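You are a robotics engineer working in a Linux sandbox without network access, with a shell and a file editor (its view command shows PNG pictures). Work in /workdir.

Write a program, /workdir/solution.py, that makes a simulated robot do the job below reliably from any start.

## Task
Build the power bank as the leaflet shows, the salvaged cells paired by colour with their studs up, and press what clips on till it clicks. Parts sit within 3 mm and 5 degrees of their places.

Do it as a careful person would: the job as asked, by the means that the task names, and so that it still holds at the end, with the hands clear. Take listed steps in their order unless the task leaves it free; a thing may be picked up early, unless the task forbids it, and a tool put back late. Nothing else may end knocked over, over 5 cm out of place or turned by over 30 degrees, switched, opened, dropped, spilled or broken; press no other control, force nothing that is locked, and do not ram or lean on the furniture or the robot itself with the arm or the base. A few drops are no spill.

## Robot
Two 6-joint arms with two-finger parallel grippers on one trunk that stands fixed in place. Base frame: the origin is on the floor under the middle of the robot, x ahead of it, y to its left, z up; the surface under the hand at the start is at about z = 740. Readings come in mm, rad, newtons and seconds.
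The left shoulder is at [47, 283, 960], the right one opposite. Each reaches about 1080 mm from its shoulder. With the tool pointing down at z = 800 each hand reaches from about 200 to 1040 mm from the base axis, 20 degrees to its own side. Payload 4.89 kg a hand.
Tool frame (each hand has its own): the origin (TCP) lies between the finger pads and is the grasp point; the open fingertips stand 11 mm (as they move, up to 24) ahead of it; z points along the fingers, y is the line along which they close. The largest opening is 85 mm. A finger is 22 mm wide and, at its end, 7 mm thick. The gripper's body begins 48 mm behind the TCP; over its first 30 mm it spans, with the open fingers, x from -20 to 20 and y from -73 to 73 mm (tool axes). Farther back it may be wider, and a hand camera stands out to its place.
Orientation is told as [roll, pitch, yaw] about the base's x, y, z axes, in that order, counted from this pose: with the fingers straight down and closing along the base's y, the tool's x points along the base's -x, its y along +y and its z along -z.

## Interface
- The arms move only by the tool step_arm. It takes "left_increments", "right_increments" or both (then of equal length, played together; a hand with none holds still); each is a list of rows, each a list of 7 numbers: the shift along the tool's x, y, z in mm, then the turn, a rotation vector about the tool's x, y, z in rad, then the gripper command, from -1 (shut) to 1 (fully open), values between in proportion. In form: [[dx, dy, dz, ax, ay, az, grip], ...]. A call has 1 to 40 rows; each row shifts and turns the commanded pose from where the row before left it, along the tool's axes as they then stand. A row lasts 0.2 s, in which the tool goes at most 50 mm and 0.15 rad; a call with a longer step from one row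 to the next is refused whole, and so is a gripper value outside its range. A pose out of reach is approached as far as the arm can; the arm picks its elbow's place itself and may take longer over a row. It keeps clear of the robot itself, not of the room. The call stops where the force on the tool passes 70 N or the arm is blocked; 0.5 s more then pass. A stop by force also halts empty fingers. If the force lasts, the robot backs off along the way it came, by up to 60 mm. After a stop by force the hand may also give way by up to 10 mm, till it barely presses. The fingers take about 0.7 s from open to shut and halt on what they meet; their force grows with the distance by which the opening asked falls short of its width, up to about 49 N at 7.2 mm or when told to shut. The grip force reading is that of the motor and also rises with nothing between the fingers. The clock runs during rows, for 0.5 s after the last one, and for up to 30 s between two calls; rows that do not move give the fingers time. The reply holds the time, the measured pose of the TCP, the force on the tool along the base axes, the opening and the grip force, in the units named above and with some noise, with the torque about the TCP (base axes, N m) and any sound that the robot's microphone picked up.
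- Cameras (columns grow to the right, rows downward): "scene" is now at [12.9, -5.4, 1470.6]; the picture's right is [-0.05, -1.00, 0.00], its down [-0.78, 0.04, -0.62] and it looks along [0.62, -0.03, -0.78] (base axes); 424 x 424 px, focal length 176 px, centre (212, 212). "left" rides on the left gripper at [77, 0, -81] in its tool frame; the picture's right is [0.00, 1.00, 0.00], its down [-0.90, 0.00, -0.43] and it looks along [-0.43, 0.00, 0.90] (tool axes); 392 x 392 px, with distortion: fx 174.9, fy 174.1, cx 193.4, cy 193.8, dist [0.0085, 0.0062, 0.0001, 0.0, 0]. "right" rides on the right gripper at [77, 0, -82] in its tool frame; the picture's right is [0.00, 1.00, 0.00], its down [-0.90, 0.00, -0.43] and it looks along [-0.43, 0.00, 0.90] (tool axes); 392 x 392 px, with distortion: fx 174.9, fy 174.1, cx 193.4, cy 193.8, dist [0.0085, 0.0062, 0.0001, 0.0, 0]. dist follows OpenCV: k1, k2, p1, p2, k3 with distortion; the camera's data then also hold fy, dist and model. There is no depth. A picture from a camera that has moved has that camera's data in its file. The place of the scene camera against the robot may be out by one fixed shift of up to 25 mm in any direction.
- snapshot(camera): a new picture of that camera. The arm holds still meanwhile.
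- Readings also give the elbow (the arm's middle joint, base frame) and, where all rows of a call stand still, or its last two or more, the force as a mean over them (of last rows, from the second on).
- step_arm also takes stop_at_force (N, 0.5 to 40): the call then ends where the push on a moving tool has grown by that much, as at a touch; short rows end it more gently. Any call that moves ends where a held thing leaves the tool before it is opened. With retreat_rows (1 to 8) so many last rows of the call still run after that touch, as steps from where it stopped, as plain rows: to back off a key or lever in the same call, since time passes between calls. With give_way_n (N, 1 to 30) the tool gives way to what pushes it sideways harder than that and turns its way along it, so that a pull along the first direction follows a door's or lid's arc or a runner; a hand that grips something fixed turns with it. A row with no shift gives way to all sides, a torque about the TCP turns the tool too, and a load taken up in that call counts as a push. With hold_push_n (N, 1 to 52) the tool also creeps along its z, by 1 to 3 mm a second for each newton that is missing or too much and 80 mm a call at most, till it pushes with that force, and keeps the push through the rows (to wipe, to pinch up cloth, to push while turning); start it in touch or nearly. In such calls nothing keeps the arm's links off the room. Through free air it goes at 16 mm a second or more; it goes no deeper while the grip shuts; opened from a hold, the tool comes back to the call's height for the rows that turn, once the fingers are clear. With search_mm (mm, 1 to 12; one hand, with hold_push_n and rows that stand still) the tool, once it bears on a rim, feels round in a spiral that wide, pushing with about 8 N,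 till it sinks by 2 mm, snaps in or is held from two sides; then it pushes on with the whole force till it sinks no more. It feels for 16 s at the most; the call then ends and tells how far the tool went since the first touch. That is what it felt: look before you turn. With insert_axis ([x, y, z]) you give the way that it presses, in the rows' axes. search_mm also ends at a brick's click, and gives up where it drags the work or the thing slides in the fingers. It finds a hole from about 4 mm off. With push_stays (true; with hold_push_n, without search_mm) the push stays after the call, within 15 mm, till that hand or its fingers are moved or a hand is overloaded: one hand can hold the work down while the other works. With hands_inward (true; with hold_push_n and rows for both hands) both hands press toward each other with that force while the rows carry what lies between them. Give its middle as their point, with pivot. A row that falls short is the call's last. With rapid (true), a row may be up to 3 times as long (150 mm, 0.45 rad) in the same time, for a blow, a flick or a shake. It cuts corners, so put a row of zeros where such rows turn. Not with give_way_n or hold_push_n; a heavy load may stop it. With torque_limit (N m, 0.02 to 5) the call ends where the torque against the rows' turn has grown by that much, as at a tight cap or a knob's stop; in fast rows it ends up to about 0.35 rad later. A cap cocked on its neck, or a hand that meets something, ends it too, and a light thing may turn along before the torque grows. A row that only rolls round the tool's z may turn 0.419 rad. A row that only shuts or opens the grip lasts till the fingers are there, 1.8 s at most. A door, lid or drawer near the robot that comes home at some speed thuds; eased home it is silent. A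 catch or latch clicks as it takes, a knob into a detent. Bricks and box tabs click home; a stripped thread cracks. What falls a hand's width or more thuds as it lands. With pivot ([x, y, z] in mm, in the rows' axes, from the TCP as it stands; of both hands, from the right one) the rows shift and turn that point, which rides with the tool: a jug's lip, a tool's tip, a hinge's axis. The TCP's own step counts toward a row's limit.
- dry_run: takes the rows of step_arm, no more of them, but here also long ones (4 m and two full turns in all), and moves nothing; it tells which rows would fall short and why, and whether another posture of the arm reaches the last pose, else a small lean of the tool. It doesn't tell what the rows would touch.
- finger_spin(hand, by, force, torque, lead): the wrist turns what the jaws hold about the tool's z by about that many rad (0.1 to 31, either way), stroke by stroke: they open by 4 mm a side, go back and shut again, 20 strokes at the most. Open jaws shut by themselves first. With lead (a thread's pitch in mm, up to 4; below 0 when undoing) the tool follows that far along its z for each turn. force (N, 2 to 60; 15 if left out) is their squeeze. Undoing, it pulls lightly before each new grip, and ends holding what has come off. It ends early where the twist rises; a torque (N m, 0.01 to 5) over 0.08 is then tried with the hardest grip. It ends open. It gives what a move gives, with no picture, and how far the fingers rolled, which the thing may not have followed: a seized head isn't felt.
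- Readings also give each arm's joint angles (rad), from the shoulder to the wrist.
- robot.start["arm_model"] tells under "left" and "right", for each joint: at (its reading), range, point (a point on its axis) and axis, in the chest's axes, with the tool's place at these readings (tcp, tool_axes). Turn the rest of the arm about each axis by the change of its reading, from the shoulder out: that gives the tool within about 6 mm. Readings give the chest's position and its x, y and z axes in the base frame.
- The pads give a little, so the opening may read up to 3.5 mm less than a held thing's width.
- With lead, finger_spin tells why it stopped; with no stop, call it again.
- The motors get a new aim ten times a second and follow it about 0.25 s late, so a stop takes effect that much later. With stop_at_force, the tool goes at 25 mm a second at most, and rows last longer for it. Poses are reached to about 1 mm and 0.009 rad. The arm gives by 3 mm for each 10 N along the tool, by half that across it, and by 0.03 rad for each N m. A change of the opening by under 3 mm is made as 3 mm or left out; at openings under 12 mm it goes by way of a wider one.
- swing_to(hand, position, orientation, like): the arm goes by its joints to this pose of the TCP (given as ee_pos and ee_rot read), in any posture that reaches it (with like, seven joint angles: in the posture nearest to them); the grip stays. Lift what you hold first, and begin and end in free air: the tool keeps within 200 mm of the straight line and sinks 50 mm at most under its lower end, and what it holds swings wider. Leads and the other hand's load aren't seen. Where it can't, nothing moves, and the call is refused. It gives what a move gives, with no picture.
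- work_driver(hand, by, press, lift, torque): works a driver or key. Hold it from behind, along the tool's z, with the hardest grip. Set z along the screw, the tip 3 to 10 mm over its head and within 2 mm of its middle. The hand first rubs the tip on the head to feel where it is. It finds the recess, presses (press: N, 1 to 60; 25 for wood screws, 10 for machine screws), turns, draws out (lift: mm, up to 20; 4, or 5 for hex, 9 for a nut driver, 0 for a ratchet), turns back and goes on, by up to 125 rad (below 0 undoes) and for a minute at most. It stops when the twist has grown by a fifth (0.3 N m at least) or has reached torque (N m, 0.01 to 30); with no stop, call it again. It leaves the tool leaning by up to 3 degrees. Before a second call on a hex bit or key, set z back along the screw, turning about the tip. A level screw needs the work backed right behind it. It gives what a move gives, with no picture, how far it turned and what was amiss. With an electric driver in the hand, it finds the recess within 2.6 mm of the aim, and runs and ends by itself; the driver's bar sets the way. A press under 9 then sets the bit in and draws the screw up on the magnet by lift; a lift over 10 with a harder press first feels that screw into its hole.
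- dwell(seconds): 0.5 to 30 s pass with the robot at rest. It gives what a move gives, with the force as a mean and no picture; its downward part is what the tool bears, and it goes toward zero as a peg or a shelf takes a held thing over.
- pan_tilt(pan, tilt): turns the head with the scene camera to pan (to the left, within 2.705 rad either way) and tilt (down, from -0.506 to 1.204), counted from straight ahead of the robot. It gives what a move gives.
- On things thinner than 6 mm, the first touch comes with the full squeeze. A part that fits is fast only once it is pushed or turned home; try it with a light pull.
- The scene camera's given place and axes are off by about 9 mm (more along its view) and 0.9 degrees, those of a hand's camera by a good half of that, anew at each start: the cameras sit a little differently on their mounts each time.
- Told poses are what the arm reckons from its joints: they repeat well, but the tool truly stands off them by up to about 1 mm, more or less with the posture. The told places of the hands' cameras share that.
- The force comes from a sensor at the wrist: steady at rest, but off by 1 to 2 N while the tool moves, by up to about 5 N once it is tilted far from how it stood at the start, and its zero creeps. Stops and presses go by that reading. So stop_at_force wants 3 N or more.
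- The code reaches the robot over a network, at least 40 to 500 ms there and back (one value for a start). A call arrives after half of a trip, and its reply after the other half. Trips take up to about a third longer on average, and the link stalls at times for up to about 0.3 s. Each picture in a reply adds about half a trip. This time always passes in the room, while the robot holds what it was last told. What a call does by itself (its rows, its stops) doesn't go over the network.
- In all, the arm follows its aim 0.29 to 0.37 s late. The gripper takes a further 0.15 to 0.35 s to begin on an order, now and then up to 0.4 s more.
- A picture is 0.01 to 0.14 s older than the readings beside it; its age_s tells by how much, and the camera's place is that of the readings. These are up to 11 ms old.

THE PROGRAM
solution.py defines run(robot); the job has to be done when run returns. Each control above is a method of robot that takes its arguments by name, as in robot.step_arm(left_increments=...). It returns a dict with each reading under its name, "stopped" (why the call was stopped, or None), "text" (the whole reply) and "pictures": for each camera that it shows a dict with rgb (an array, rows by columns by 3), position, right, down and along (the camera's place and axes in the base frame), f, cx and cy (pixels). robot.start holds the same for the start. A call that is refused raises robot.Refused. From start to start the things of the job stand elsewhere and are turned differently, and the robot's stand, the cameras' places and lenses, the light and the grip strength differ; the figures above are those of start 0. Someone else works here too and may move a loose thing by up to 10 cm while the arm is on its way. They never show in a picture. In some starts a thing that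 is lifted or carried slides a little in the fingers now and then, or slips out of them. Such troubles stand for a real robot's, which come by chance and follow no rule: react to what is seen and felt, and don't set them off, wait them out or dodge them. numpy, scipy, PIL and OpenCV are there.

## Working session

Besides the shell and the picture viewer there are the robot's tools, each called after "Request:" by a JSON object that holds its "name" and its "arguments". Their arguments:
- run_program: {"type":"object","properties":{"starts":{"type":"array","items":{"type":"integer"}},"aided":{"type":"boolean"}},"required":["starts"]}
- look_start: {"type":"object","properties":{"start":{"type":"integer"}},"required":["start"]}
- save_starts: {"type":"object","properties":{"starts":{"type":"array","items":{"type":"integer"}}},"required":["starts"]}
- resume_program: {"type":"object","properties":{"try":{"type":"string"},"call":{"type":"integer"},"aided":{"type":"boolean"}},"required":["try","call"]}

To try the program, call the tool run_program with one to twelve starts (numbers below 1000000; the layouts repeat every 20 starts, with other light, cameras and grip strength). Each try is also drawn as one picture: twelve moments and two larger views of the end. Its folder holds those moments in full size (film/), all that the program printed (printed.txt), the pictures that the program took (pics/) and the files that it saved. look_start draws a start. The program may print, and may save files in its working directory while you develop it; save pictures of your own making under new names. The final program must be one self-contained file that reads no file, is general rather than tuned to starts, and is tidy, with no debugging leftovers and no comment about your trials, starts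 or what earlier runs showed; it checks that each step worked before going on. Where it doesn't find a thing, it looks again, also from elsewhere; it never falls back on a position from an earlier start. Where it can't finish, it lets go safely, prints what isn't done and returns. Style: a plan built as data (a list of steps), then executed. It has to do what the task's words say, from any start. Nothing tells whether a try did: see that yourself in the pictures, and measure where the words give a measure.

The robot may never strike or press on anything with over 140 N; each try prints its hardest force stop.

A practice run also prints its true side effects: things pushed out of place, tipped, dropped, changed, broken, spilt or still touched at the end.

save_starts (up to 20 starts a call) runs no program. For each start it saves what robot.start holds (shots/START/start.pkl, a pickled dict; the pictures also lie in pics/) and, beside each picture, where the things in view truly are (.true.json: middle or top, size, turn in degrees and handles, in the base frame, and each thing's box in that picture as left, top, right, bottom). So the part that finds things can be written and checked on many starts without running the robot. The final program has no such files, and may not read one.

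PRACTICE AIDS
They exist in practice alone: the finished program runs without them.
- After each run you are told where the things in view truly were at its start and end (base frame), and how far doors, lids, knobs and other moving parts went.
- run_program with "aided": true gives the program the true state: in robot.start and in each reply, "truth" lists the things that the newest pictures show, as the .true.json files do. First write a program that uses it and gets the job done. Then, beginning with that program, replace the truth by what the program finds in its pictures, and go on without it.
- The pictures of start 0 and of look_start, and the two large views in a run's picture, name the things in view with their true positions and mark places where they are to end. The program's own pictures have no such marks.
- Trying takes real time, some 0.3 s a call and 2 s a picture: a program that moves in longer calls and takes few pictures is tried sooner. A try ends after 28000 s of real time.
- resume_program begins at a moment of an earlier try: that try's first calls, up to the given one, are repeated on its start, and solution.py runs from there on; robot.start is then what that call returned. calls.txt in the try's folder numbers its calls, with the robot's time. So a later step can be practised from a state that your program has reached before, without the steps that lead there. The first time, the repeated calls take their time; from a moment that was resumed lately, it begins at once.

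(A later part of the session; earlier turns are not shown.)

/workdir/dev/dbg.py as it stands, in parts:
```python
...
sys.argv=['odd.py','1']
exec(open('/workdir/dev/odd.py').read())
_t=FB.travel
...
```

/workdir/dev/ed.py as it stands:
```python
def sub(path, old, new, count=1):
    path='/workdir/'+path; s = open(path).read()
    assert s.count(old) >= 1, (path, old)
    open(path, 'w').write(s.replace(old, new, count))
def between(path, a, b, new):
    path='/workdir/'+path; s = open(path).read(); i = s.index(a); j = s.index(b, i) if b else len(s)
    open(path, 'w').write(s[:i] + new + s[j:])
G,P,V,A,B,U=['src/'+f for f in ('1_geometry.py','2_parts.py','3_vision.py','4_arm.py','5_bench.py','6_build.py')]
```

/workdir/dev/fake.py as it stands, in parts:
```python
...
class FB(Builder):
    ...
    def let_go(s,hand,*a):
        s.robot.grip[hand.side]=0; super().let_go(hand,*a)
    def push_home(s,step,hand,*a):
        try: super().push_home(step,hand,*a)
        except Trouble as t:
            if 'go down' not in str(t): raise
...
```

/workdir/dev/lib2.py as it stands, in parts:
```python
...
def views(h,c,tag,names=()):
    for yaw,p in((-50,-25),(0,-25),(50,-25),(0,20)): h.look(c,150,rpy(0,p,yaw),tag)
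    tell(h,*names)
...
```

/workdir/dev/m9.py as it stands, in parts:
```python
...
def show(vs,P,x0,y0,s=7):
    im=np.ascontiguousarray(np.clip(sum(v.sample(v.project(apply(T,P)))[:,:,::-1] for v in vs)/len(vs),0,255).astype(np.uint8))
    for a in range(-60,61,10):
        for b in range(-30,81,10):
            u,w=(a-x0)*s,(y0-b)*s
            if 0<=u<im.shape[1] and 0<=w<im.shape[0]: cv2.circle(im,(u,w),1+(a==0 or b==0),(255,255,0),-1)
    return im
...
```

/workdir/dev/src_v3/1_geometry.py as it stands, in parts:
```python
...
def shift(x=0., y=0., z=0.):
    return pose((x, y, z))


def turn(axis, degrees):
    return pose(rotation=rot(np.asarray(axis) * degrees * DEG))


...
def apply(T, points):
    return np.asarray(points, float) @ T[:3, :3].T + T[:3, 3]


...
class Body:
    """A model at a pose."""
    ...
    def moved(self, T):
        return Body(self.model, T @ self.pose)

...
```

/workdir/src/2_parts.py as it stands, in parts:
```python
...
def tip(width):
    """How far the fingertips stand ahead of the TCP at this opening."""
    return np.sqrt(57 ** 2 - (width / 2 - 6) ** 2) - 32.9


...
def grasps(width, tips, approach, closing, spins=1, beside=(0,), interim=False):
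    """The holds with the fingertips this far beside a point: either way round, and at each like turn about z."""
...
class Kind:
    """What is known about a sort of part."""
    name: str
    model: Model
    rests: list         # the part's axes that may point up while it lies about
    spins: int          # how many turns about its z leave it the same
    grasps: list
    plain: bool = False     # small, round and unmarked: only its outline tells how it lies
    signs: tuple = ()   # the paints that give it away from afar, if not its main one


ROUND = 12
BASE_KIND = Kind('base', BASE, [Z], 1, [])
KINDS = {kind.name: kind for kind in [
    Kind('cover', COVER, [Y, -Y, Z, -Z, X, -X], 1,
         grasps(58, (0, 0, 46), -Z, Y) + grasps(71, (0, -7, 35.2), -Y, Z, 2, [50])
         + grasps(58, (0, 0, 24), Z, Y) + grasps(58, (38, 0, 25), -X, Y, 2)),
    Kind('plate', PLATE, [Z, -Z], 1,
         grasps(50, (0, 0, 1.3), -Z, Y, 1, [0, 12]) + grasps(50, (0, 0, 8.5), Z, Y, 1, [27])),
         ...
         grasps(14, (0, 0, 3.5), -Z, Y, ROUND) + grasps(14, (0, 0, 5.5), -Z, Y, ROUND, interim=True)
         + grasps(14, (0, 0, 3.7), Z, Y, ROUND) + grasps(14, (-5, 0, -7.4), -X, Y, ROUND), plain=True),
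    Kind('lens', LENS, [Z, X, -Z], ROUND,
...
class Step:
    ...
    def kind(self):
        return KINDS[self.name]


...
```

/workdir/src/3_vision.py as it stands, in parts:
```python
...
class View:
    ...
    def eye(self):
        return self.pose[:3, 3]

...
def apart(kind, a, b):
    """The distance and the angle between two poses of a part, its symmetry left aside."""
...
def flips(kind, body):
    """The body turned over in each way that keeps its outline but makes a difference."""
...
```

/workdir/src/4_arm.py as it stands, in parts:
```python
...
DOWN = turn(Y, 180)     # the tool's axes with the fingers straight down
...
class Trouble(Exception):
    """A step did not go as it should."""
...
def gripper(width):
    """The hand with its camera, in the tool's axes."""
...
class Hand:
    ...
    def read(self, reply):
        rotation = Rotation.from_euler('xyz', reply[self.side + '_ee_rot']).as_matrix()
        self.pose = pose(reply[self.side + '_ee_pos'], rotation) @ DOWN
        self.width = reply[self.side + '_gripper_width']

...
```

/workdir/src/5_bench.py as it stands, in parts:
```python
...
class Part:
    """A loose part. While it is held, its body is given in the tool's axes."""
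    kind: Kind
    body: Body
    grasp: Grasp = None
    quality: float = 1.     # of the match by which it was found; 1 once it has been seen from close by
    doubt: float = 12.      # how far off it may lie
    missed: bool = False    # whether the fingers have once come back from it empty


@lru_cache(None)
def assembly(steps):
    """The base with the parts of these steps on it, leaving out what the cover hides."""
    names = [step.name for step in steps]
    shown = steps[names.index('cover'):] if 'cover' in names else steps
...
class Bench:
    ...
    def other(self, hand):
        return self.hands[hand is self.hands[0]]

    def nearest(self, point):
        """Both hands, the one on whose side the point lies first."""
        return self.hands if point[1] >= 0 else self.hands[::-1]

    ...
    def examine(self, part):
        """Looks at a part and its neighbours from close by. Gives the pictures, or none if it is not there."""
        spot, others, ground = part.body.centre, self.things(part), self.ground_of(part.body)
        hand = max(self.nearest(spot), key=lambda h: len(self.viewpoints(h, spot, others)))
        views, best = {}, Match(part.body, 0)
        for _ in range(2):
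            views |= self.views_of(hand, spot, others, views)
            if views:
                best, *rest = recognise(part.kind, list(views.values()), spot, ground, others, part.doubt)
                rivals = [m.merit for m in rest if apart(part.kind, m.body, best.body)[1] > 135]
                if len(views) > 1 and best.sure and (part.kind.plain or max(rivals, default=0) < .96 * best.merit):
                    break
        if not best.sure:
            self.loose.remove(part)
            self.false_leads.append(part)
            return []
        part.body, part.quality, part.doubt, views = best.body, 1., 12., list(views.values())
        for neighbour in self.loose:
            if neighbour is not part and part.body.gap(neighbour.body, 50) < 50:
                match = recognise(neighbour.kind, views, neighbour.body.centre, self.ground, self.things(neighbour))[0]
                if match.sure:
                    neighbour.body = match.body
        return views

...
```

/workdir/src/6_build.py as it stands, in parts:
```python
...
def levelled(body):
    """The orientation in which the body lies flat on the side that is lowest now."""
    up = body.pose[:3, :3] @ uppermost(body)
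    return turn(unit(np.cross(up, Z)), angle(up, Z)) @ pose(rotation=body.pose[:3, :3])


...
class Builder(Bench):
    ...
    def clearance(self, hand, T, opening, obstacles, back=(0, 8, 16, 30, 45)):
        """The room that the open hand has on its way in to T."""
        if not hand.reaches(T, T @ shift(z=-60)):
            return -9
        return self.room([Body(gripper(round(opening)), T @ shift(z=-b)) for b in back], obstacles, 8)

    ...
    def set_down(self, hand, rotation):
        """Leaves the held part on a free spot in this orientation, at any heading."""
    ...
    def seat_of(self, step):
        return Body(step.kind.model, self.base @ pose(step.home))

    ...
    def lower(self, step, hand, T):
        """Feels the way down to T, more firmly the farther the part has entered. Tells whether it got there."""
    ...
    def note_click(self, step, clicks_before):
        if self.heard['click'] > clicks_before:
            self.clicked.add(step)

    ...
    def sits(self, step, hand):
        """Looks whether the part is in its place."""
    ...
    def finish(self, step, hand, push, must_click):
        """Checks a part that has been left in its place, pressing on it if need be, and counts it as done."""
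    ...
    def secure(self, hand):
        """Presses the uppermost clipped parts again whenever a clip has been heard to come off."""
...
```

```bash
cd /workdir && cat src/6_build.py
```

```text
# ------------------------------------------------------------------------------------------ skills

SQUEEZE = 3.                            # how far under a part's width the fingers are set to carry it
HOVER = 12.                             # how far over the work a part is held to line it up
ASIDE = [[(0, 0, 0), (0, 1.2, 0), (0, -1.2, 0), (1.2, 0, 0), (-1.2, 0, 0)],     # tries at entering: x, y and degrees
         [(0, 0, .8), (0, 0, -.8), (1.2, 1.2, 0), (-1.2, -1.2, 0), (1.2, -1.2, 0), (-1.2, 1.2, 0), (2.4, 0, 0),
          (-2.4, 0, 0)]]
ATTEMPTS = 7                            # at each step
PRESSES = ((12, 1.5), (24, 1.5), (34, 1.5), (40, 3.))   # force (N) and row length (mm) of ever firmer presses


def between_pads(part, T):
    """The part in the tool's axes, once the pads of the tool at T have centred and squared it."""
    pads = shift(z=tip(part.grasp.width) - 5)
    off = inv(T @ pads) @ part.body.pose @ part.grasp.pose @ pads
    kept = pose(off[:3, 3] * (1, 0, 1), rot(rotvec(off) * Y))
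    return Body(part.kind.model, pads @ kept @ inv(pads) @ inv(part.grasp.pose))


def uppermost(body):
    """The axis of the body that points most nearly up, in its own axes."""
    k = np.abs(body.pose[2, :3]).argmax()
    return np.eye(3)[k] * np.sign(body.pose[2, k])


def levelled(body):
    """The orientation in which the body lies flat on the side that is lowest now."""
    up = body.pose[:3, :3] @ uppermost(body)
    return turn(unit(np.cross(up, Z)), angle(up, Z)) @ pose(rotation=body.pose[:3, :3])


def improvised(part, pitches):
    """Holds on a part as it lies, by any two sides that are square to the pads, with the hand leaning so much."""
    model, up, found = part.kind.model, uppermost(part.body), []
    for yaw, pitch in product(range(0, 360, 30 if part.kind.spins == ROUND and up[2] else 90), pitches):
        frame = pose(model.centre) @ inv(standing_on(up)) @ turn(Z, yaw)
        length, _, height = np.abs(apply(inv(frame), model.corners)).max(0)
        deepest = max(height - 14, 1.3 - height + 11 * abs(np.sin(pitch * DEG)))
        for along, lift in product(length * np.array([0, .5, -.5, 1, -1]), (0, 1.5, 3)):
            tips = frame @ tool((along, 0, deepest + lift), 0, pitch)
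            x, y, z = apply(inv(tips), model.skin).T
            inner, outer = y[(abs(x) < 8) & (z < -2.5)], y[(abs(x) < 13) & (z < 2)]
            if len(inner) and np.ptp(outer) < min(np.ptp(inner) + .6, WIDEST - 6):
                middle, width = (inner.min() + inner.max()) / 2, np.ptp(inner)
                cost = lift + abs(pitch) / 10 + abs(along) / 5 + width / 20
                found.append(Grasp(tips @ shift(y=middle, z=-tip(width)), width, cost))
    return found


def meetings(giver, toward):
    """The giver's turns, set at the place where the hands meet, for a taker coming in this way (the giver's axes)."""
    def frame(a, b):
        return np.c_[unit(a + b), unit(a - b), unit(np.cross(a, b))]

    if abs(toward[2]) < .4:
        return [pose((550, 0, 905), frame(unit((0, -giver.sign, -1)), unit((0, giver.sign, -1))) @ frame(Z, toward).T)]
    return [shift(590, 0, 1045) @ turn(Z, yaw) @ turn(X, -90 * giver.sign) @ turn(Z, roll) @ DOWN
            for yaw, roll in product((38, -38), (0, 50, -50)) if toward[2] < -.9]


class Builder(Bench):
    """Picks, passes, fits and checks parts."""

    def __init__(self, robot):
        super().__init__(robot)
        self.clicked = set()    # the steps whose parts were heard to click
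        self.stuck = set()      # those whose parts do not go home from where they stand
        self.unsure = []        # those whose parts may have come off again

    # ---- planning

    def clearance(self, hand, T, opening, obstacles, back=(0, 8, 16, 30, 45)):
        """The room that the open hand has on its way in to T."""
        if not hand.reaches(T, T @ shift(z=-60)):
            return -9
        return self.room([Body(gripper(round(opening)), T @ shift(z=-b)) for b in back], obstacles, 8)

    def picks(self, part, grasps_, steepest=8, others=None):
        """The ways to take the part as it lies: (hand, grasp, opening), the best first."""
        found, others = [], self.things(part) if others is None else others
        for grasp, hand in product(grasps_, self.hands):
            T = part.body.pose @ grasp.pose
            if angle(T[:3, 2], -Z) > steepest or self.clearance(hand, T, grasp.width, self.floor(), [0]) < .7:
                continue
            for spare in (14, 8):
                opening = min(WIDEST, grasp.width + spare)
                room = min(self.clearance(hand, T, opening, others), self.clearance(hand, T, grasp.width, others, [0]))
                if room > 1.2:
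                    far_side = max(0., -hand.sign * T[1, 3])
                    cost = abs(hand.posture(T)[1]) / 30 + far_side / 20 + (8 - room) + (14 - spare) / 2 + grasp.cost
                    found.append((cost, hand, grasp, opening))
                    break
        return [pick[1:] for pick in sorted(found, key=lambda pick: pick[0])]

    def placings(self, step, hand, held, width):
        """The tool's poses that put the held part home, the easiest first."""
        found, obstacles = [], self.things(*[p for p in self.loose if p.kind is step.kind])
        for k in range(step.kind.spins):
            T = self.base @ pose(step.home) @ turn(Z, 360 * k / step.kind.spins) @ inv(held)
            room = self.clearance(hand, shift(z=step.slides) @ T, width + 6, obstacles, [0, 20])
            if room > -1 and hand.reaches(shift(z=step.entry + 30) @ T):
                found.append((abs(hand.posture(T)[1]) / 30 - min(room, 3), T))
        return [T for _, T in sorted(found, key=lambda f: f[0])]

    def can_fit(self, step, hand, grasp):
        return not grasp.interim and bool(self.placings(step, hand, inv(grasp.pose), grasp.width))

    def passes(self, step, giver, held, width):
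        """The ways to pass the held part so that the other hand has it from above: (giver's pose, taker's grasp)."""
        taker, found = self.other(giver), []
        for grasp in [grasp for grasp in step.kind.grasps if grasp.from_above]:
            toward, ways = (held @ grasp.pose)[:3, 2], []
            for meeting in meetings(giver, toward):
                T = meeting @ pose(-apply(held, step.kind.model.centre))
                taking = T @ held @ grasp.pose
                if giver.reaches(T, T @ shift(z=-60)) and taker.reaches(taking, taking @ shift(z=-60)):
                    ways.append((abs(taker.posture(taking)[1]) + abs(giver.posture(T)[1]), T, taking))
            for strain, T, taking in sorted(ways, key=lambda way: way[0])[:1]:
                room = self.clearance(taker, taking, grasp.width + 14, [Body(gripper(round(width) + 8), T)])
                if room > (1.2 if grasp.interim else 2) and (grasp.interim or self.can_fit(step, taker, grasp)):
                    found.append((strain - 20 * room + 300 * grasp.interim, T, grasp))
        return [way[1:] for way in sorted(found, key=lambda way: way[0])]

    def leads_home(self, step, hand, grasp):
        """Whether the part, held like this, can be fitted at once or passed on."""
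        if grasp.from_above:
            return self.can_fit(step, hand, grasp)
        return bool(self.passes(step, hand, inv(grasp.pose), grasp.width))

    def free_spots(self, near, radius):
        """Points on the work board with room around them, the roomiest and nearest first."""
        spots = grid(np.arange(-130, 160, 20), np.arange(-320, 321, 20), [0]) + self.ground.origin
        spots = spots[self.ground.beyond(spots) < -radius - 5]
        room = np.min([np.linalg.norm((spots - spots.clip(*body.bounds))[:, :2], axis=1) - radius
                       + 40 * (body.top < MAT_Z + 15) for body in self.things()], axis=0)
        return spots[np.argsort(np.linalg.norm((spots - near)[:, :2], axis=1) / 10 - np.minimum(room, 70))[:40]]

    def layings(self, hand, held, width, rotation):
        """The tool's poses that leave the held body on a free spot in this orientation, at any heading."""
        obstacles, spots = self.things(), self.free_spots(hand.pose[:3, 3], held.model.radius)
        for spot, yaw in product(spots, (0, 45, -45, 90, -90, 135, -135, 180)):
            lying = self.ground.lay(held.model, turn(Z, yaw) @ rotation, spot)
            T = lying.pose @ inv(held.pose)
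            T = shift(z=max(0., MAT_Z + .7 - Body(gripper(round(width)), T).bottom)) @ T
            if self.clearance(hand, T, width + 10, obstacles) > 5 and self.room([lying], obstacles, 9) > 8:
                yield T

    # ---- handling

    def close_on(self, hand, part, grasp):
        """Shuts the fingers on the part and checks its width."""
        part.grasp = grasp
        held = between_pads(part, hand.pose)
        hand.grip(grasp.width - SQUEEZE)
        width = hand.width
        if not hand.opening + 1.4 < width < grasp.width + 2.5:
            hand.grip(min(WIDEST, max(width, grasp.width) + 10))
            hand.move(hand.pose @ shift(z=-50), step=15)
            raise Trouble(f'the fingers did not close on the {part.kind.name}')
        hand.held = Part(part.kind, held, grasp)

    def let_go(self, hand, spare, back):
        """Opens the fingers and draws them straight back."""
        hand.held = None
        hand.grip(min(WIDEST, hand.width + spare))
        hand.move(hand.pose @ shift(z=-back), step=15)

    def pick(self, part, views, hand, grasp, opening):
        self.park(self.other(hand))
        T, ground = part.body.pose @ grasp.pose, self.ground_of(part.body)
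        above = T @ shift(z=-max(30, tip(opening) + 15 - apply(inv(grasp.pose), part.kind.model.corners)[:, 2].min()))
        self.travel(hand, above, opening)
        hand.settle(above)
        struck = hand.feel(T, 6)
        view, others = self.snapshot(hand), self.things(part)
        seen = rate(fit_edges(part.body, [view], others, (3, 3, .3, .02, .02, 3)), [view], ground, others)
        gone = seen.absent or apart(part.kind, seen.body, part.body)[0] > 3
        if struck or gone and not part.missed:
            part.missed = True
            hand.move(above, step=15)
            raise Trouble(f'the {part.kind.name} is not between the fingers')
        if not gone:
            part.body = fit_edges(part.body, views + [view], others, ground.freedom(part.body))
        self.close_on(hand, part, grasp)
        self.loose.remove(part)
        hand.move(shift(z=30) @ hand.pose, step=8)

    def set_down(self, hand, rotation):
        """Leaves the held part on a free spot in this orientation, at any heading."""
        part = hand.held
        T = next(self.layings(hand, part.body, part.grasp.width, rotation), None)
        if T is None:
            raise Trouble(f'there is no room to lay the {part.kind.name} down')
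        self.travel(hand, shift(z=30) @ T)
        hand.feel(shift(z=-1) @ T, 4, step=3)
        left, radius = part.body.moved(T), part.kind.model.radius
        self.loose.append(Part(part.kind, self.ground.lay(left.model, levelled(left), left.centre),
                               doubt=12 + radius * (lean(left) > 5)))
        self.let_go(hand, 10, radius + 30)

    def shift_aside(self, part, views, may_clear=True):
        """Moves a part that leans or is hemmed in to a free spot; or else a neighbour that is in the way."""
        holds = improvised(part, (0, 15, -15, 30, -30))
        for pick in self.picks(part, holds, 45)[:1]:
            rotation = levelled(part.body)
            self.pick(part, views, *pick)
            return self.set_down(pick[0], rotation)
        for other in sorted(self.loose, key=lambda p: p.body.gap(part.body, 99))[:4] if may_clear else []:
            if other is not part and self.picks(part, holds, 45, self.things(part, other)):
                views = self.examine(other)
                return self.shift_aside(other, views, False) if views else None
        raise Trouble(f'the fingers cannot get at the {part.kind.name}')

    def pass_on(self, step, giver):
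        """Passes the held part to the other hand, which takes it from above."""
        taker, held = self.other(giver), giver.held
        ways = self.passes(step, giver, held.body.pose, held.grasp.width)
        if not ways:
            raise Trouble(f'the {step.name} cannot be passed on as it is held')
        T, grasp = ways[0]
        self.travel(giver, T)
        part = Part(held.kind, held.body.moved(giver.pose))
        stances = [part.body.pose @ grasp.pose @ shift(z=-75) @ turn(Z, roll) for roll in (-70, -40, 0, 40, 70)]
        stances = [stance for stance in stances if self.is_free(taker, stance, 10)]
        views = [self.look(taker, stance) for stance in stances[:1] + stances[-1:]]
        axes = giver.pose[:3, :3]
        fits = [fit_edges(part.body, views, [], (4, 3, 4, 1.5, 6, 1.5), axes, (6, 4, 3, 2, 1.5, 1.5))]
        fits += [fit_edges(part.body.moved(pose(slide * axes[:, 2])), views, [], (4, 3, 4, 3, 6, 3), axes,
                           (10, 8, 6, 5, 4, 3, 2, 1.5, 1.5)) for slide in (5, 10)]
        match = max((rate(body, views, self.ground, []) for body in fits),
                    key=lambda m: m.quality + .12 * (m.body is fits[0]))
        part.body = match.body
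        if not match.sure and match.outline < .7 or seems_reversed(part.kind, match, views, self.ground, [], 1.03):
            raise Trouble(f'the {step.name} is not held as it should be')
        taking = part.body.pose @ grasp.pose
        self.travel(taker, taking @ shift(z=-50), min(WIDEST, grasp.width + 14))
        taker.settle(taking @ shift(z=-50))
        if taker.feel(taking, 6):
            taker.move(taking @ shift(z=-60), step=15)
            raise Trouble(f'the fingers struck the {step.name}')
        self.close_on(taker, part, grasp)
        self.let_go(giver, 12, 60)
        self.park(giver)

    def fetch(self, step):
        """Gets the part into a hand, held from above, unless it has come to lie in its place. Gives the hand."""
        for _ in range(6):
            part, views = self.find(step.kind)
            seat = self.seat_of(step)
            if np.linalg.norm((part.body.centre - seat.centre) / (1.5, 1.5, 4)) < 1 \
                    and apart(step.kind, part.body, seat)[1] < 4 and step not in self.stuck:
                self.loose.remove(part)
                return self.nearest(seat.centre)[0]
            self.clicked.discard(step)
            picks = self.picks(part, [g for g in part.kind.grasps if lean(part.body) < 3 or not g.from_above], 16)
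            hand, grasp, opening = next((pick for pick in picks if self.leads_home(step, *pick[:2])), [None] * 3)
            if not hand:
                self.shift_aside(part, views)
                continue
            fitter = hand if grasp.from_above else self.other(hand)
            if self.seen_by is not fitter:
                self.locate_work(fitter)
            self.pick(part, views, hand, grasp, opening)
            if fitter is not hand:
                self.pass_on(step, hand)
            if not fitter.held.grasp.interim:
                return fitter
            self.set_down(fitter, np.eye(4))
        raise Trouble(f'the {step.name} does not lie so that it can be taken')

    # ---- fitting

    def seat_of(self, step):
        return Body(step.kind.model, self.base @ pose(step.home))

    def press(self, hand, presses=PRESSES):
        """Presses ever more firmly till it clicks."""
        T, clicks = hand.pose, self.heard['click']
        for force, row in presses:
            if self.heard['click'] == clicks:
                hand.feel(shift(z=-32) @ T, force, row)
        if self.heard['click'] == clicks:
            hand.play([hand.pose] * 3)

    def line_up(self, step, hand, located=False):
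        """Brings the held part over its place and measures both in one picture. Gives the tool's pose at home."""
        held = hand.held
        goals = self.placings(step, hand, held.body.pose, held.grasp.width)
        if not goals:
            raise Trouble(f'the {step.name} cannot be fitted as it is held')
        seat = inv(self.base) @ goals[0] @ held.body.pose
        self.travel(hand, shift(z=step.entry + HOVER) @ goals[0])
        views, body, axes = [self.snapshot(hand)], hand.bodies()[1], hand.pose[:3, :3]
        firm = fit_edges(body, views, [], (.3, .7, .7, 1, .4, .5), axes)
        slid = fit_edges(body, views, [], (.3, .7, 5, 1, .4, .5), axes, (8, 6, 4, 3, 2, 1.5))
        held.body = (slid if firm.centre[2] - slid.centre[2] > 2 else firm).moved(inv(hand.pose))
        others = self.things('work') + hand.bodies()[1:]
        work = fit_edges(self.work, views, others, (.7, .7, .1, .02, .02, .4))
        if not located and rate(work, views, self.ground, others).absent:
            self.locate_work(hand)
            return self.line_up(step, hand, True)
        self.base = upright(work).pose
        return self.base @ seat @ inv(held.body.pose)

    def lower(self, step, hand, T):
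        """Feels the way down to T, more firmly the farther the part has entered. Tells whether it got there."""
        def height():
            return hand.pose[2, 3] - T[2, 3]

        hand.settle(shift(z=step.entry + 3) @ T)
        hand.feel(shift(z=step.slides or -4) @ T, 5, step=3 if step.entry > 20 else 2)
        for force, entered in ((12, step.entry - 2), (24, min(8, step.entry - 4))):
            if step.slides + 3 < height() < entered:
                hand.feel(shift(z=step.slides or -4 - force / 3) @ T, force, step=2)
        return height() < step.slides + 3.5

    def insert(self, step, hand):
        """Puts the held part into its place, trying a little to each side if need be, presses it and lets go."""
        held, presses = hand.held, 0
        self.stuck.discard(step)
        for tries in ASIDE:
            T = self.line_up(step, hand)
            for x, y, degrees in tries:
                clicks = self.heard['click']
                entered = self.lower(step, hand, T @ shift(x, y) @ turn(Z, degrees))
                if entered and not step.slides and self.heard['click'] == clicks:
                    hand.grip(0)
                    self.press(hand, PRESSES if step.clicks else PRESSES[:2])
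                    presses += 1
                down = hand.pose[2, 3] - T[2, 3] < step.slides + 3.5
                if self.heard['click'] > clicks or down and (not step.clicks or presses > 3):
                    above = -apply(held.body.pose, held.kind.model.corners)[:, 2].min()
                    self.let_go(hand, 6, max(30, above + tip(held.grasp.width) + 18))
                    return self.note_click(step, clicks)
                hand.move(raised(hand.pose, T[2, 3] + step.entry + 4), step=10)
        raise Trouble(f'the {step.name} does not go in')

    def note_click(self, step, clicks_before):
        if self.heard['click'] > clicks_before:
            self.clicked.add(step)

    def push_home(self, step, hand):
        """Presses on the part's top with the shut fingers till it is down."""
        top, clicks = apply(self.base, step.home) + step.kind.model.high[2] * Z, self.heard['click']
        T = tool(top, np.arctan2(hand.pose[1, 1], hand.pose[0, 1]) / DEG - 90) @ shift(z=-tip(0))
        self.park(self.other(hand))
        self.travel(hand, shift(z=step.slides + 8) @ T, 0)
        hand.feel(shift(z=-6) @ T, 8, step=3)
        if self.heard['click'] == clicks if step.clicks else hand.pose[2, 3] - T[2, 3] > 2.2:
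            self.press(hand)
        down = -2.5 < hand.pose[2, 3] - T[2, 3] < 3
        hand.move(shift(z=30) @ T, step=15)
        self.note_click(step, clicks)
        if not down:
            self.stuck.add(step)
            raise Trouble(f'the {step.name} does not go down')

    def sits(self, step, hand):
        """Looks whether the part is in its place."""
        self.done.append(step)
        try:
            views = self.locate_work(hand)
        finally:
            self.done.pop()
        due, others = self.seat_of(step), self.things()
        seen = fit_edges(due, views, others, (3, 3, 3, 4, 4, 4), reaches=(4, 3, 2, 1.5))
        off, turned = apart(step.kind, seen, due)
        match = rate(seen, views, self.ground, others)
        return off < 2.9 and turned < 5 and match.quality > .45 \
            and not seems_reversed(step.kind, match, views, self.ground, others, 1.15)

    def finish(self, step, hand, push, must_click):
        """Checks a part that has been left in its place, pressing on it if need be, and counts it as done."""
        try:
            if push or not self.sits(step, hand):
                self.push_home(step, hand)
                if not self.sits(step, hand) and step not in self.clicked:
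                    raise Trouble(f'the {step.name} does not sit in its place')
            if must_click and step not in self.clicked:
                self.stuck.add(step)
                raise Trouble(f'the {step.name} did not click')
        except Trouble:
            self.loose.append(Part(step.kind, self.seat_of(step), doubt=20))
            raise
        self.done.append(step)

    def secure(self, hand):
        """Presses the uppermost clipped parts again whenever a clip has been heard to come off."""
        for _ in range(12):
            if self.heard.pop('pop', 0):
                clipped = [step for step in self.done if step.clicks]
                self.unsure = [step for step in clipped if step.home[2] == clipped[-1].home[2]]
            if self.unsure:
                step = self.unsure.pop()
                self.done.remove(step)
                self.clicked.discard(step)
                self.finish(step, hand, push=True, must_click=False)

    def fit(self, step):
        hand = self.fetch(step)
        inserted = bool(hand.held)
        if inserted:
            self.insert(step, hand)
        push = not inserted or step.slides > 0 or step.clicks and step not in self.clicked
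        self.finish(step, hand, push, step.clicks)
        self.secure(hand)

    # ---- the whole job

    def free_hands(self):
        """Draws the hands up and lays down what they still hold."""
        for hand in self.hands:
            if hand.held and not hand.holds:
                fallen, seat = hand.bodies()[1], self.seat_of(self.to_do[0])
                lying = self.ground.lay(fallen.model, levelled(fallen), fallen.centre)
                if fallen.model is seat.model and np.linalg.norm((fallen.centre - seat.centre)[:2]) < 40:
                    lying = seat
                self.loose.append(Part(hand.held.kind, lying, doubt=30))
                hand.held = None
            if hand.pose[2, 3] < 900:
                hand.move(shift(z=50) @ hand.pose, step=15)
        for hand in self.hands:
            if hand.held:
                self.park(self.other(hand))
                self.set_down(hand, levelled(hand.held.body.moved(DOWN)))

    def build(self):
        self.survey(self.find_base())
        failures, troubled = Counter(), False
        while self.to_do and failures[self.to_do[0]] < ATTEMPTS:
            step = self.to_do[0]
            try:
                if troubled:
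                    self.seen_by = None
                    self.free_hands()
                self.fit(step)
                troubled = False
            except Trouble as trouble:
                print(f'{step.name}: {trouble}')
                failures[step] += 1
                troubled = True


def run(robot):
    builder = Builder(robot)
    for stage in (builder.build, builder.free_hands, *[partial(builder.park, hand) for hand in builder.hands]):
        try:
            stage()
        except (Trouble, robot.Refused) as trouble:
            print(trouble)
    left = [step.name for step in builder.to_do]
    print('Not done: ' + ', '.join(left) if left else 'The power bank is built.')
```

```bash
cd /workdir && cp -r src dev/src_v4 && cat dev/ed.py && cat dev/rs.py && cat > /tmp/e.py <<'EOF'
exec(open('dev/ed.py').read())
sub(P, """    plain: bool = False     # small, round and unmarked: only its outline tells how it lies
    signs: tuple = ()   # the paints that give it away from afar, if not its main one
""", """    signs: tuple = ()   # the paints that give it away from afar, if not its main one
    plain: bool = False         # small, round and unmarked: only its outline tells how it lies
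    ends_alike: bool = False    # it looks the same upside down, but then does not click
""")
sub(P, """         + grasps(14, (0, 0, 3.7), Z, Y, ROUND) + grasps(14, (-5, 0, -7.4), -X, Y, ROUND), plain=True),""",
"""         + grasps(14, (0, 0, 4.5), Z, Y, ROUND) + grasps(14, (-5, 0, 17.4), -X, Y, ROUND, interim=True)
         + grasps(14, (-5, 0, -7.4), -X, Y, ROUND), plain=True, ends_alike=True),""")
sub(B, """    missed: bool = False    # whether the fingers have once come back from it empty
""", """    missed: bool = False    # whether the fingers have once come back from it empty

    def seen_at(self, body):
        \"\"\"Takes over a measured pose, but not a change of ends that no picture can show.\"\"\"
        swapped = self.kind.ends_alike and apart(self.kind, body, self.body)[1] > 135
        self.body = flips(self.kind, body)[0] if swapped else body
""")
sub(B, """        part.body, part.quality, part.doubt, views = best.body, 1., 12., list(views.values())
""", """        part.seen_at(best.body)
        part.quality, part.doubt, views = 1., 12., list(views.values())
""")
sub(B, "neighbour.body = match.body", "neighbour.seen_at(match.body)")
sub(U, """        \"\"\"The ways to pass the held part so that the other hand has it from above: (giver's pose, taker's grasp).\"\"\"
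        taker, found = self.other(giver), []
        for grasp in [grasp for grasp in step.kind.grasps if grasp.from_above]:""",
"""        \"\"\"The ways to pass the held part on, so that it gets nearer to upright: (giver's pose, taker's grasp).\"\"\"
        taker, found = self.other(giver), []
        for grasp in [grasp for grasp in step.kind.grasps if grasp.from_above or grasp.interim and held[2, 2] > .9]:""")
sub(U, """    def set_down(self, hand, rotation):
        \"\"\"Leaves the held part on a free spot in this orientation, at any heading.\"\"\"
        part = hand.held
""", """    def set_down(self, hand, rotation=None):
        \"\"\"Leaves the held part on a free spot at any heading: in this orientation, or with the fingers down.\"\"\"
        part = hand.held
        rotation = levelled(part.body.moved(DOWN)) if rotation is None else rotation
""")
sub(U, "self.set_down(fitter, np.eye(4))", "self.set_down(fitter)")
sub(U, "self.set_down(hand, levelled(hand.held.body.moved(DOWN)))", "self.set_down(hand)")
sub(U, """        \"\"\"Passes the held part to the other hand, which takes it from above.\"\"\"""", """        \"\"\"Passes the held part to the other hand.\"\"\"""")
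sub(U, """            self.loose.append(Part(step.kind, self.seat_of(step), doubt=20))
            raise
""", """            seat = self.seat_of(step)
            upside_down = step.kind.ends_alike and step in self.stuck
            self.loose.append(Part(step.kind, flips(step.kind, seat)[0] if upside_down else seat, doubt=20))
            raise
""")
EOF
python3 /tmp/e.py && cat dev/odd.py | head -60
```

```text
def sub(path, old, new, count=1):
    path='/workdir/'+path; s = open(path).read()
    assert s.count(old) >= 1, (path, old)
    open(path, 'w').write(s.replace(old, new, count))
def between(path, a, b, new):
    path='/workdir/'+path; s = open(path).read(); i = s.index(a); j = s.index(b, i) if b else len(s)
    open(path, 'w').write(s[:i] + new + s[j:])
G,P,V,A,B,U=['src/'+f for f in ('1_geometry.py','2_parts.py','3_vision.py','4_arm.py','5_bench.py','6_build.py')]


def restore(robot, run, start, n):
    """the Builder as it was at call n of an earlier try"""
    S0 = pickle.load(open('/workdir/shots/%d/start.pkl' % (start % 20), 'rb')); st = dict(S0); st.update(robot.start); st['arm_model'] = S0['arm_model']
    R = _Robot(robot); R.start = st; B = Builder(R); _N[0] = n
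    S = [d for d in pickle.load(open('/workdir/runs/%s/shots.pkl' % run, 'rb')) if d['n'] <= n]
    for h in B.hands:
        d = [d for d in S if d['side'] == h.side][-1]; h.mount, h.white, h.tint = d['mount'], d['white'], d.get('tint', np.zeros(3))
    d = S[-1]; B.base = d['base']; B.ground = Ground(d['origin']); B.done = list(PLAN[:d['done']]); B.clicked = {s for s in B.done if s.clicks}
    B.fixed = [Body(model, pose(B.ground.origin)) for model in (*NESTS, LEAFLET, OTHER_WORK)]
    B.loose = [Part(KINDS[k], Body(KINDS[k].model, T)) for k, T in d['loose']]
    return B
import sys
exec(open('/workdir/dev/fake.py').read().split("if __name__")[0])
def trial(n,name,up,yaw,spot):
    global B
    B=FB(Fake(n)); B.truth=layout(n); EV.clear()
    B.survey(B.find_base())
    k=[s.name for s in PLAN].index(name); B.done=list(PLAN[:k])
    later={s.name for s in PLAN[k+1:]}
    B.loose=[p for p in B.loose if p.kind.name in later and p.kind.name!=name]
    kind=KINDS[name]
    b=B.ground.lay(kind.model,turn(Z,yaw)@standing_on(up),np.r_[B.ground.origin[:2]+spot,0])
    if B.room([b],B.things(),5)<1: return None
    B.loose.append(Part(kind,b))
    try: B.fit(PLAN[k])
    except Trouble as t:
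        EV.append('FAIL %s'%t)
        if os.environ.get('TB'): traceback.print_exc()
    return [e.split(':')[0][:5] if 'FAIL' not in e else e for e in EV]
rng=np.random.default_rng(int(sys.argv[1]))
for name in sys.argv[2:]:
    name=name.replace('_',' ')
    for up in [X,-X,Y,-Y,Z,-Z]:
        if KINDS[name].spins==ROUND and (up[1] or up[0]<0) or KINDS[name].spins==2 and up[:2].sum()<0: continue
        if not any((up==r).all() for r in KINDS[name].rests): continue
        if os.environ.get("UD") and up[2]>=0: continue
        out=[]; t0=time.time()
        while len(out)<5:
            n=int(rng.integers(20)); yaw=rng.uniform(-180,180); spot=np.array([rng.uniform(-200,120),rng.uniform(-250,250)])
            r=trial(n,name,up,yaw,spot)
            if r is not None: out.append(('+'.join(r) or 'ok')+(' @%d,%.0f,%.0f,%.0f'%(n,yaw,*spot) if any('FAIL' in e for e in r) else ''))
        print(name,up.astype(int),'%.0fs'%(time.time()-t0),' | '.join(out).replace('the %s '%name,''),flush=True)
```

```bash
cd /workdir && cat > /tmp/e.py <<'EOF'
exec(open('dev/ed.py').read())
sub(U, """        self.clicked = set()    # the steps whose parts were heard to click
        self.stuck = set()      # those whose parts do not go home from where they stand
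        self.unsure = []        # those whose parts may have come off again
""", """        self.stuck = set()      # the steps whose parts do not go home from where they stand
        self.unsure = []        # those whose parts may have come off again

    @property
    def clicked(self):
        \"\"\"Whether the part that is being fitted has been heard to click.\"\"\"
        return self.heard['click'] > 0
""")
sub(U, """                return self.nearest(seat.centre)[0]
            self.clicked.discard(step)
""", """                return self.nearest(seat.centre)[0]
            self.heard['click'] = 0
""")
sub(U, """                clicks = self.heard['click']
                entered = self.lower(step, hand, T @ shift(x, y) @ turn(Z, degrees))
                if entered and not step.slides and self.heard['click'] == clicks:""",
"""                entered = self.lower(step, hand, T @ shift(x, y) @ turn(Z, degrees))
                if entered and not step.slides and not self.clicked:""")
sub(U, """                if self.heard['click'] > clicks or down and (not step.clicks or presses > 3):
                    above = -apply(held.body.pose, held.kind.model.corners)[:, 2].min()
                    self.let_go(hand, 6, max(30, above + tip(held.grasp.width) + 18))
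                    return self.note_click(step, clicks)
""", """                if self.clicked or down and (not step.clicks or presses > 3):
                    above = -apply(held.body.pose, held.kind.model.corners)[:, 2].min()
                    return self.let_go(hand, 6, max(30, above + tip(held.grasp.width) + 18))
""")
between(U, "    def note_click(", "    def push_home(", "")
sub(U, "        self.note_click(step, clicks)\n", "")
between(U, "        try:\n            if push or not self.sits", "    def secure(", '''        try:
            if push or not self.sits(step, hand):
                self.push_home(step, hand)
                if not self.sits(step, hand) and not self.clicked:
                    raise Trouble(f'the {step.name} does not sit in its place')
        except Trouble:
            self.loose.append(Part(step.kind, self.seat_of(step), doubt=20))
            raise
        if must_click and not self.clicked:
            seat = self.seat_of(step)
            self.loose.append(Part(step.kind, flips(step.kind, seat)[0] if step.kind.ends_alike else seat))
            self.stuck.add(step)
            raise Trouble(f'the {step.name} did not click')
        self.done.append(step)
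        self.heard['click'] = 0

''')
sub(U, """                self.clicked.discard(step)
                self.finish(step, hand, push=True""", """                self.finish(step, hand, push=True""")
sub(U, "step.clicks and step not in self.clicked", "step.clicks and not self.clicked")
sub('dev/rs.py', "; B.clicked = {s for s in B.done if s.clicks}", "")
EOF
python3 /tmp/e.py && grep -n "clicked\|note_click" src/*.py dev/fake.py dev/shim.py; cat dev/shim.py; cat fk; sed -n 1,200p dev/fake.py | head -90
```

```text
src/6_build.py:72:    def clicked(self):
src/6_build.py:332:                if entered and not step.slides and not self.clicked:
src/6_build.py:337:                if self.clicked or down and (not step.clicks or presses > 3):
src/6_build.py:377:                if not self.sits(step, hand) and not self.clicked:
src/6_build.py:382:        if must_click and not self.clicked:
src/6_build.py:406:        push = not inserted or step.slides > 0 or step.clicks and not self.clicked


# ======== dev shim
import pickle, time as _time, traceback, functools
np.set_printoptions(suppress=True, precision=1, linewidth=200)
_LOG = open('log.txt', 'w'); _T = [0.]; _SH = []; _N = [0]; _TRUTH = {}; _B = [None]
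def log(*a): print('%4.0f #%d' % (_T[0], _N[0]), *[np.round(x, 2) if isinstance(x, (float, np.floating)) else x for x in a], file=_LOG, flush=True)
def _e(T): return Rotation.from_matrix(T[:3, :3]).as_euler('xyz', True)
def _p(T): return '%s%s' % (T[:3, 3], _e(T))
class _Robot:
    def __init__(s, r): s.r = r; s.start = r.start; s.Refused = r.Refused
    def step_arm(s, **k):
        _N[0] += 1; r = s.r.step_arm(**k); _T[0] = r['time']; side = 'left' if 'left_increments' in k else 'right'
        extra = ' | '.join(l for l in r['text'].split('\n') if not l.startswith(('left', 'right', 'chest', 'head', 'time')))
        extra = extra.replace("the force on the tool changed by as much as was asked; the commanded pose now lies on the row's line, as far along as the tool got", 'force')
        o = {a: b for a, b in k.items() if 'incre' not in a}
        if extra.strip() or o: log('   arm', side[0], list(o.values()), r[side + '_ee_pos'], 'F', r[side + '_force'], 'w', r[side + '_gripper_width'], extra)
        return r
    def snapshot(s, **k):
        _N[0] += 1; r = s.r.snapshot(**k); s.truth = r.get('truth') or []; s.pic = r['pictures'][k['camera']]
        return r
def _wrap(cls, name, before=None, after=None):
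    f = getattr(cls, name)
    def g(self, *a, **k):
        if before: before(self, *a, **k)
        try: r = f(self, *a, **k)
        except Trouble as t:
            if not hasattr(t, 'told'): t.told = 1; log('!! TROUBLE in', name, t)
            raise
        if after: after(self, r, *a, **k)
        return r
    setattr(cls, name, g)
def _truth(name):
    key = {'board': 'power board', 'fuse': 'fuse', 'base': 'bank base'}.get(name, name.replace(' cell', ' round cell'))
    return [(t['centre'], t['yaw'], t['tilt']) for t in getattr(_B[0].robot, 'truth', []) if key in t['name']]
def _snap(self, v, hand):
    _SH.append(dict(n=_N[0], side=hand.side, pic=self.robot.pic, truth=self.robot.truth, mount=hand.mount, white=hand.white, tint=hand.tint, hands=[(h.pose, h.width) for h in self.hands],
                    held=hand.held and (hand.held.kind.name, hand.held.body.pose), base=self.base, origin=self.ground.origin, done=len(self.done), loose=[(p.kind.name, p.body.pose) for p in self.loose]))
    for h in self.hands:
        if h.held:
            b = h.bodies()[1]; t = [x for x in _truth(h.held.kind.name) if np.linalg.norm(x[0] - b.centre) < 25]
            if t: log('   held', h.held.kind.name, 'truth-exp in tool', (t[0][0] - b.centre) @ h.pose[:3, :3], 'tilt', t[0][2], 'yaw', t[0][1], _e(b.pose))
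_wrap(Bench, 'snapshot', after=_snap)
_wrap(Bench, 'travel'); _wrap(Hand, 'move'); _wrap(Hand, 'play')
_wrap(Bench, 'calibrate', after=lambda s, r, b: log('calibrate', r, r and _p(s.base), _truth('base'), [_p(h.mount) for h in s.hands]))
_wrap(Bench, 'take_stock', after=lambda s, r, *a: log('stock', len(s.loose), ' '.join('%s(%d,%d|%d)' % (p.kind.name[:3], *p.body.centre[:2], 100 * p.quality) for p in s.loose)))
_wrap(Bench, 'examine', after=lambda s, r, p: log('examine', p.kind.name, len(r), p.body.centre, _e(p.body.pose), _truth(p.kind.name)))
_wrap(Bench, 'locate_work', after=lambda s, r, h, *a: log('work', h.side[0], _p(s.base), _truth('base')))
_wrap(Builder, 'fit', before=lambda s, st: log('==== STEP', st.name, len(s.done)))
_wrap(Builder, 'pick', before=lambda s, p, v, h, g, o: log('pick', h.side[0], _p(p.body.pose @ g.pose @ DOWN), o))
_wrap(Builder, 'close_on', after=lambda s, r, h, p, g: log('grip', h.side[0], h.width, 'off', _p(h.held.body.pose @ g.pose)) or s.snapshot(h))
_wrap(Builder, 'insert', before=lambda s, st, h: log('insert', h.side[0]), after=lambda s, r, st, h: log('clicks', dict(s.heard)))
_wrap(Builder, 'lower', after=lambda s, r, st, h, T: log('lower', r, h.pose[:3, 3] - T[:3, 3]))
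for _n in ('pass_on', 'set_down', 'shift_aside', 'push_home', 'sits', 'turn_over', 'fetch', 'free_hands', 'line_up', 'survey', 'find', 'finish'):
    if hasattr(Builder, _n): _wrap(Builder, _n, before=None if _n in ('fetch', 'find') else functools.partial(lambda n, *a, **k: log(n), _n))
_rate, _fit, _rec = rate, fit_edges, recognise
_depth = [0]
def _caller(): return traceback.extract_stack(limit=3)[0].name
_QUIET = ('fit', 'recognise', 'candidates', 'calibrate', '<genexpr>', '<listcomp>')
def rate(body, *a):
    m = _rate(body, *a); c = _caller()
    if c not in _QUIET: log('   rate', c, 'merit %.0f share %.2f outline %.2f view %.2f' % (m.merit, m.share, m.outline, m.in_view))
    return m
def fit_edges(body, views, *a, **k):
    b = _fit(body, views, *a, **k); c = _caller()
    if c not in _QUIET: log('   fit', c, len(views), 'moved', b.centre - body.centre, rotvec(b.pose @ inv(body.pose)) / DEG)
    return b
def recognise(kind, *a, **k):
    M = _rec(kind, *a, **k); log('   rec', kind.name, '%.2f/%.2f' % (M[0].share, M[0].outline), [(round(m.merit), round(apart(kind, m.body, M[0].body)[1])) for m in M[:3]])
    return M
_init = Builder.__init__
def _new(s, r): _init(s, r); _B[0] = s
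Builder.__init__ = _new
_run = run
def run(robot):
    try: _run(_Robot(robot))
    except Exception: log(traceback.format_exc()); print(traceback.format_exc()[-600:])
    finally: pickle.dump(_SH, open('shots.pkl', 'wb'))
#!/bin/bash
cd /workdir; (python3 dev/fake.py 0 2 4 6 8 10 12 14 16 18 > v/f0.txt 2>&1 & python3 dev/fake.py 1 3 5 7 9 11 13 15 17 19 > v/f1.txt 2>&1; wait); sort -n v/f0.txt v/f1.txt | cut -c1-260
"""Kinematics-only run of the planner on the saved layouts."""
exec(open('/workdir/dev/tl.py').read())
import json, traceback
def layout(n):
    T={}
    for f in glob.glob('/workdir/shots/%d/pics/*.true.json'%n):
        for t in json.load(open(f))['things']: T[t['name'],tuple(t['centre'])]=t
    for t in EXTRA.get(n,[]): T[t[0],t[1]]=dict(name=t[0],centre=list(t[1]),yaw=t[2],tilt=0,foot_top_z=[746,760])
    return [b for b in map(true_body,T.values()) if b]
EXTRA={6:[('power bank base',(649,50,757),-90)],12:[('power bank base',(649,100,757),-90)],15:[('red fuse link',(520,30,750),20)]}
class Fake:
    class Refused(Exception): pass
    def __init__(s,n):
        s.start=pickle.load(open('/workdir/shots/%d/start.pkl'%n,'rb')); s.T={h:toolpose(s.start,h) for h in('left','right')}; s.w=dict(left=85.,right=85.); s.calls=s.rows=s.pics=0; s.grip={}
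    def step_arm(s,**k):
        side='left' if 'left_increments' in k else 'right'; s.calls+=1
        for r in k[side+'_increments']:
            assert np.linalg.norm(r[:3])<=50 and np.linalg.norm(r[3:6])<=.15, r
            s.T[side]=s.T[side]@pose(r[:3],rot(r[3:6])); s.rows+=1; s.w[side]=max(42.5*(r[6]+1),s.grip.get(side,0))
        return {side+'_ee_pos':s.T[side][:3,3],side+'_ee_rot':Rotation.from_matrix((s.T[side]@DOWN)[:3,:3]).as_euler('xyz'),side+'_gripper_width':s.w[side],'stopped':None,'text':'snap',side+'_force':np.zeros(3)}
def fit_edges(body,*a,**k): return body
def outline_shown(*a): return .9
def rate(body,*a,**k): return Match(body,100,.9,.9,.9,1)
def recognise(kind,views,spot,*a,**k):
    p=min((p for p in B.loose if p.kind is kind),key=lambda p:np.linalg.norm(p.body.centre-spot)); return [Match(p.body,100,.9,.9)]
EV=[]
class V:
    def colours(s,*a): return np.ones((3,3))
class FB(Builder):
    def snapshot(s,hand,*a,**k): s.robot.pics+=1; return V()
    def balance(s,v): pass
    def measure_tint(s,v): pass
    def candidates(s,kind,views,area):
        if kind is BASE_KIND: return [Match(b,1,.9,.9) for b in s.truth if b.kind is kind]
        return [Match(b,1,.9,.9) for b in s.truth if b.kind is kind]
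    def take_stock(s,views,r):
        if not hasattr(s,'stocked'):
            s.stocked=1
            for b in s.truth:
                if b.kind is BASE_KIND: continue
                k=b.kind
                if not b.flat or b.t['tilt'] not in (0,89,90):
                    b=min(s.ground.rests(b),key=lambda w:abs(w.centre[2]-b.centre[2])+abs(lean(w)-min(b.t['tilt'],abs(90-b.t['tilt'])))/3)
                s.loose.append(Part(k,b))
    def close_on(s,hand,part,grasp,*a):
        s.robot.grip[hand.side]=grasp.width; super().close_on(hand,part,grasp,*a)
    def let_go(s,hand,*a):
        s.robot.grip[hand.side]=0; super().let_go(hand,*a)
    def push_home(s,step,hand,*a):
        try: super().push_home(step,hand,*a)
        except Trouble as t:
            if 'go down' not in str(t): raise
    def views_of(s,*a,**k):
        v=super().views_of(*a,**k)
        if len(v)<2: EV.append('%dview@%d'%(len(v),len(s.done)))
        return v
for _n in('shift_aside','pass_on'):
    if hasattr(Builder,_n):
        def _f(s,part,*a,_n=_n,**k): (_n=='shift_aside' or 'odd' in sys.argv[0]) and EV.append(_n+':'+part.kind.name); return getattr(Builder,_n)(s,part,*a,**k)
        setattr(FB,_n,_f)
def play(n,prep=None):
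    global B
    B=FB(Fake(n)); B.truth=layout(n); EV.clear(); t0=time.time()
    try:
        B.survey(B.find_base())
        if prep: prep(B)
        for step in PLAN[len(B.done):]:
            try: B.fit(step)
            except Trouble as t:
                EV.append('FAIL %s: %s'%(step.name,t))
                if os.environ.get('TB'): traceback.print_exc()
                for h in B.hands:
                    if h.held: h.held=None; B.robot.grip={}; h.move(shift(z=100)@h.pose)
                B.loose=[p for p in B.loose if p.kind is not step.kind]; B.done.append(step)
        for h in B.hands: B.park(h)
    except Trouble as t:
        EV.append('FATAL %s'%t)
        if os.environ.get('TB'): traceback.print_exc()
    print(n,len(B.truth),'calls',B.robot.calls,'rows',B.robot.rows,'pics',B.robot.pics,'%.0fs'%(time.time()-t0),' | '.join(EV),flush=True)
if __name__=='__main__' and sys.argv[0].endswith('fake.py'):
    for n in sys.argv[1:]: play(int(n))
```

```bash
cd /workdir && ./mk dev && ./fk; sed -i 's/    Kind(.button., BUTTON, \[Z, X\]/&/' src/2_parts.py; cat > /tmp/odd2.py <<'EOF'
import sys
src=open('/workdir/dev/odd.py').read().replace("if not any((up==r).all() for r in KINDS[name].rests): continue","")
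exec(src)
EOF
timeout 500 python3 /tmp/odd2.py 1 button | cut -c1-400
```

```text
1790 solution.py
0 15 calls 262 rows 2270 pics 114 4s 
1 15 calls 292 rows 2466 pics 123 9s shift_aside:fuse | shift_aside:display | shift_aside:lens
2 15 calls 292 rows 2440 pics 123 7s shift_aside:board | shift_aside:fuse | shift_aside:button
3 15 calls 266 rows 2220 pics 113 4s shift_aside:plate
4 15 calls 272 rows 2348 pics 117 3s shift_aside:fuse
5 15 calls 274 rows 2386 pics 117 4s shift_aside:board
6 15 calls 262 rows 2242 pics 114 3s 
7 15 calls 271 rows 2338 pics 116 4s shift_aside:board
8 15 calls 253 rows 2083 pics 108 3s 
9 15 calls 269 rows 2269 pics 115 4s shift_aside:fuse
10 15 calls 287 rows 2577 pics 122 5s shift_aside:fuse
11 15 calls 278 rows 2372 pics 121 5s shift_aside:board
12 15 calls 261 rows 2294 pics 113 3s 
13 15 calls 268 rows 2302 pics 118 3s 
14 15 calls 262 rows 2255 pics 114 3s 
15 15 calls 262 rows 2214 pics 114 3s 
16 15 calls 266 rows 2227 pics 113 3s shift_aside:lens
17 15 calls 266 rows 2265 pics 113 4s shift_aside:cover
18 15 calls 256 rows 2186 pics 110 3s 
19 15 calls 282 rows 2372 pics 120 9s shift_aside:board | shift_aside:display
button [1 0 0] 9s pass_ | shift+pass_ | pass_ | shift+pass_ | pass_
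button [0 0 1] 16s ok | ok | ok | shift | ok
button [ 0  0 -1] 3s pass_ | pass_ | pass_ | pass_ | pass_/workdir/src/4_arm.py:118: UserWarning: Gimbal lock detected. Setting third angle to zero since it is not possible to uniquely determine all angles.
  reply = self.play(poses + poses[-1:])
/workdir/src/4_arm.py:132: UserWarning: Gimbal lock detected. Setting third angle to zero since it is not possible to uniquely determine all angles.
  return bool(self.play(self.way(self.pose, T, step), stop_at_force=force)['stopped'])
/workdir/src/4_arm.py:136: UserWarning: Gimbal lock detected. Setting third angle to zero since it is not possible to uniquely determine all angles.
  self.play([self.pose] * 3)
```

```bash
cd /workdir && cat > /tmp/e.py <<'EOF'
exec(open('dev/ed.py').read())
sub(U, """                room = self.clearance(taker, taking, grasp.width + 14, [Body(gripper(round(width) + 8), T)])
""", """                room = min(self.clearance(taker, taking, grasp.width + 14, [Body(gripper(round(width) + 8), T)]),
                           self.clearance(taker, taking, grasp.width, [Body(gripper(round(width)), T)], [0]))
""")
EOF
python3 /tmp/e.py; ./mk dev; timeout 500 python3 /tmp/odd2.py 1 button lens 2>/dev/null| cut -c1-400; ./fk | cut -c1-150 | grep -v "s $"
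```

```text
1791 solution.py
button [1 0 0] 9s pass_ | shift+pass_ | pass_ | shift+pass_ | pass_
button [0 0 1] 16s ok | ok | ok | shift | ok
button [ 0  0 -1] 9s pass_+pass_ | pass_+pass_ | pass_+pass_ | pass_+pass_ | pass_+pass_
lens [1 0 0] 9s pass_ | pass_ | pass_ | pass_ | shift+pass_
lens [0 0 1] 2s ok | ok | ok | ok | ok
lens [ 0  0 -1] 5s pass_ | pass_ | pass_ | pass_ | pass_
1 15 calls 292 rows 2466 pics 123 10s shift_aside:fuse | shift_aside:display | shift_aside:lens
2 15 calls 292 rows 2440 pics 123 8s shift_aside:board | shift_aside:fuse | shift_aside:button
3 15 calls 266 rows 2220 pics 113 4s shift_aside:plate
4 15 calls 272 rows 2348 pics 117 4s shift_aside:fuse
5 15 calls 274 rows 2386 pics 117 4s shift_aside:board
7 15 calls 271 rows 2338 pics 116 4s shift_aside:board
9 15 calls 269 rows 2269 pics 115 4s shift_aside:fuse
10 15 calls 287 rows 2577 pics 122 5s shift_aside:fuse
11 15 calls 278 rows 2372 pics 121 4s shift_aside:board
16 15 calls 266 rows 2227 pics 113 4s shift_aside:lens
17 15 calls 266 rows 2265 pics 113 3s shift_aside:cover
19 15 calls 282 rows 2372 pics 120 8s shift_aside:board | shift_aside:display
```

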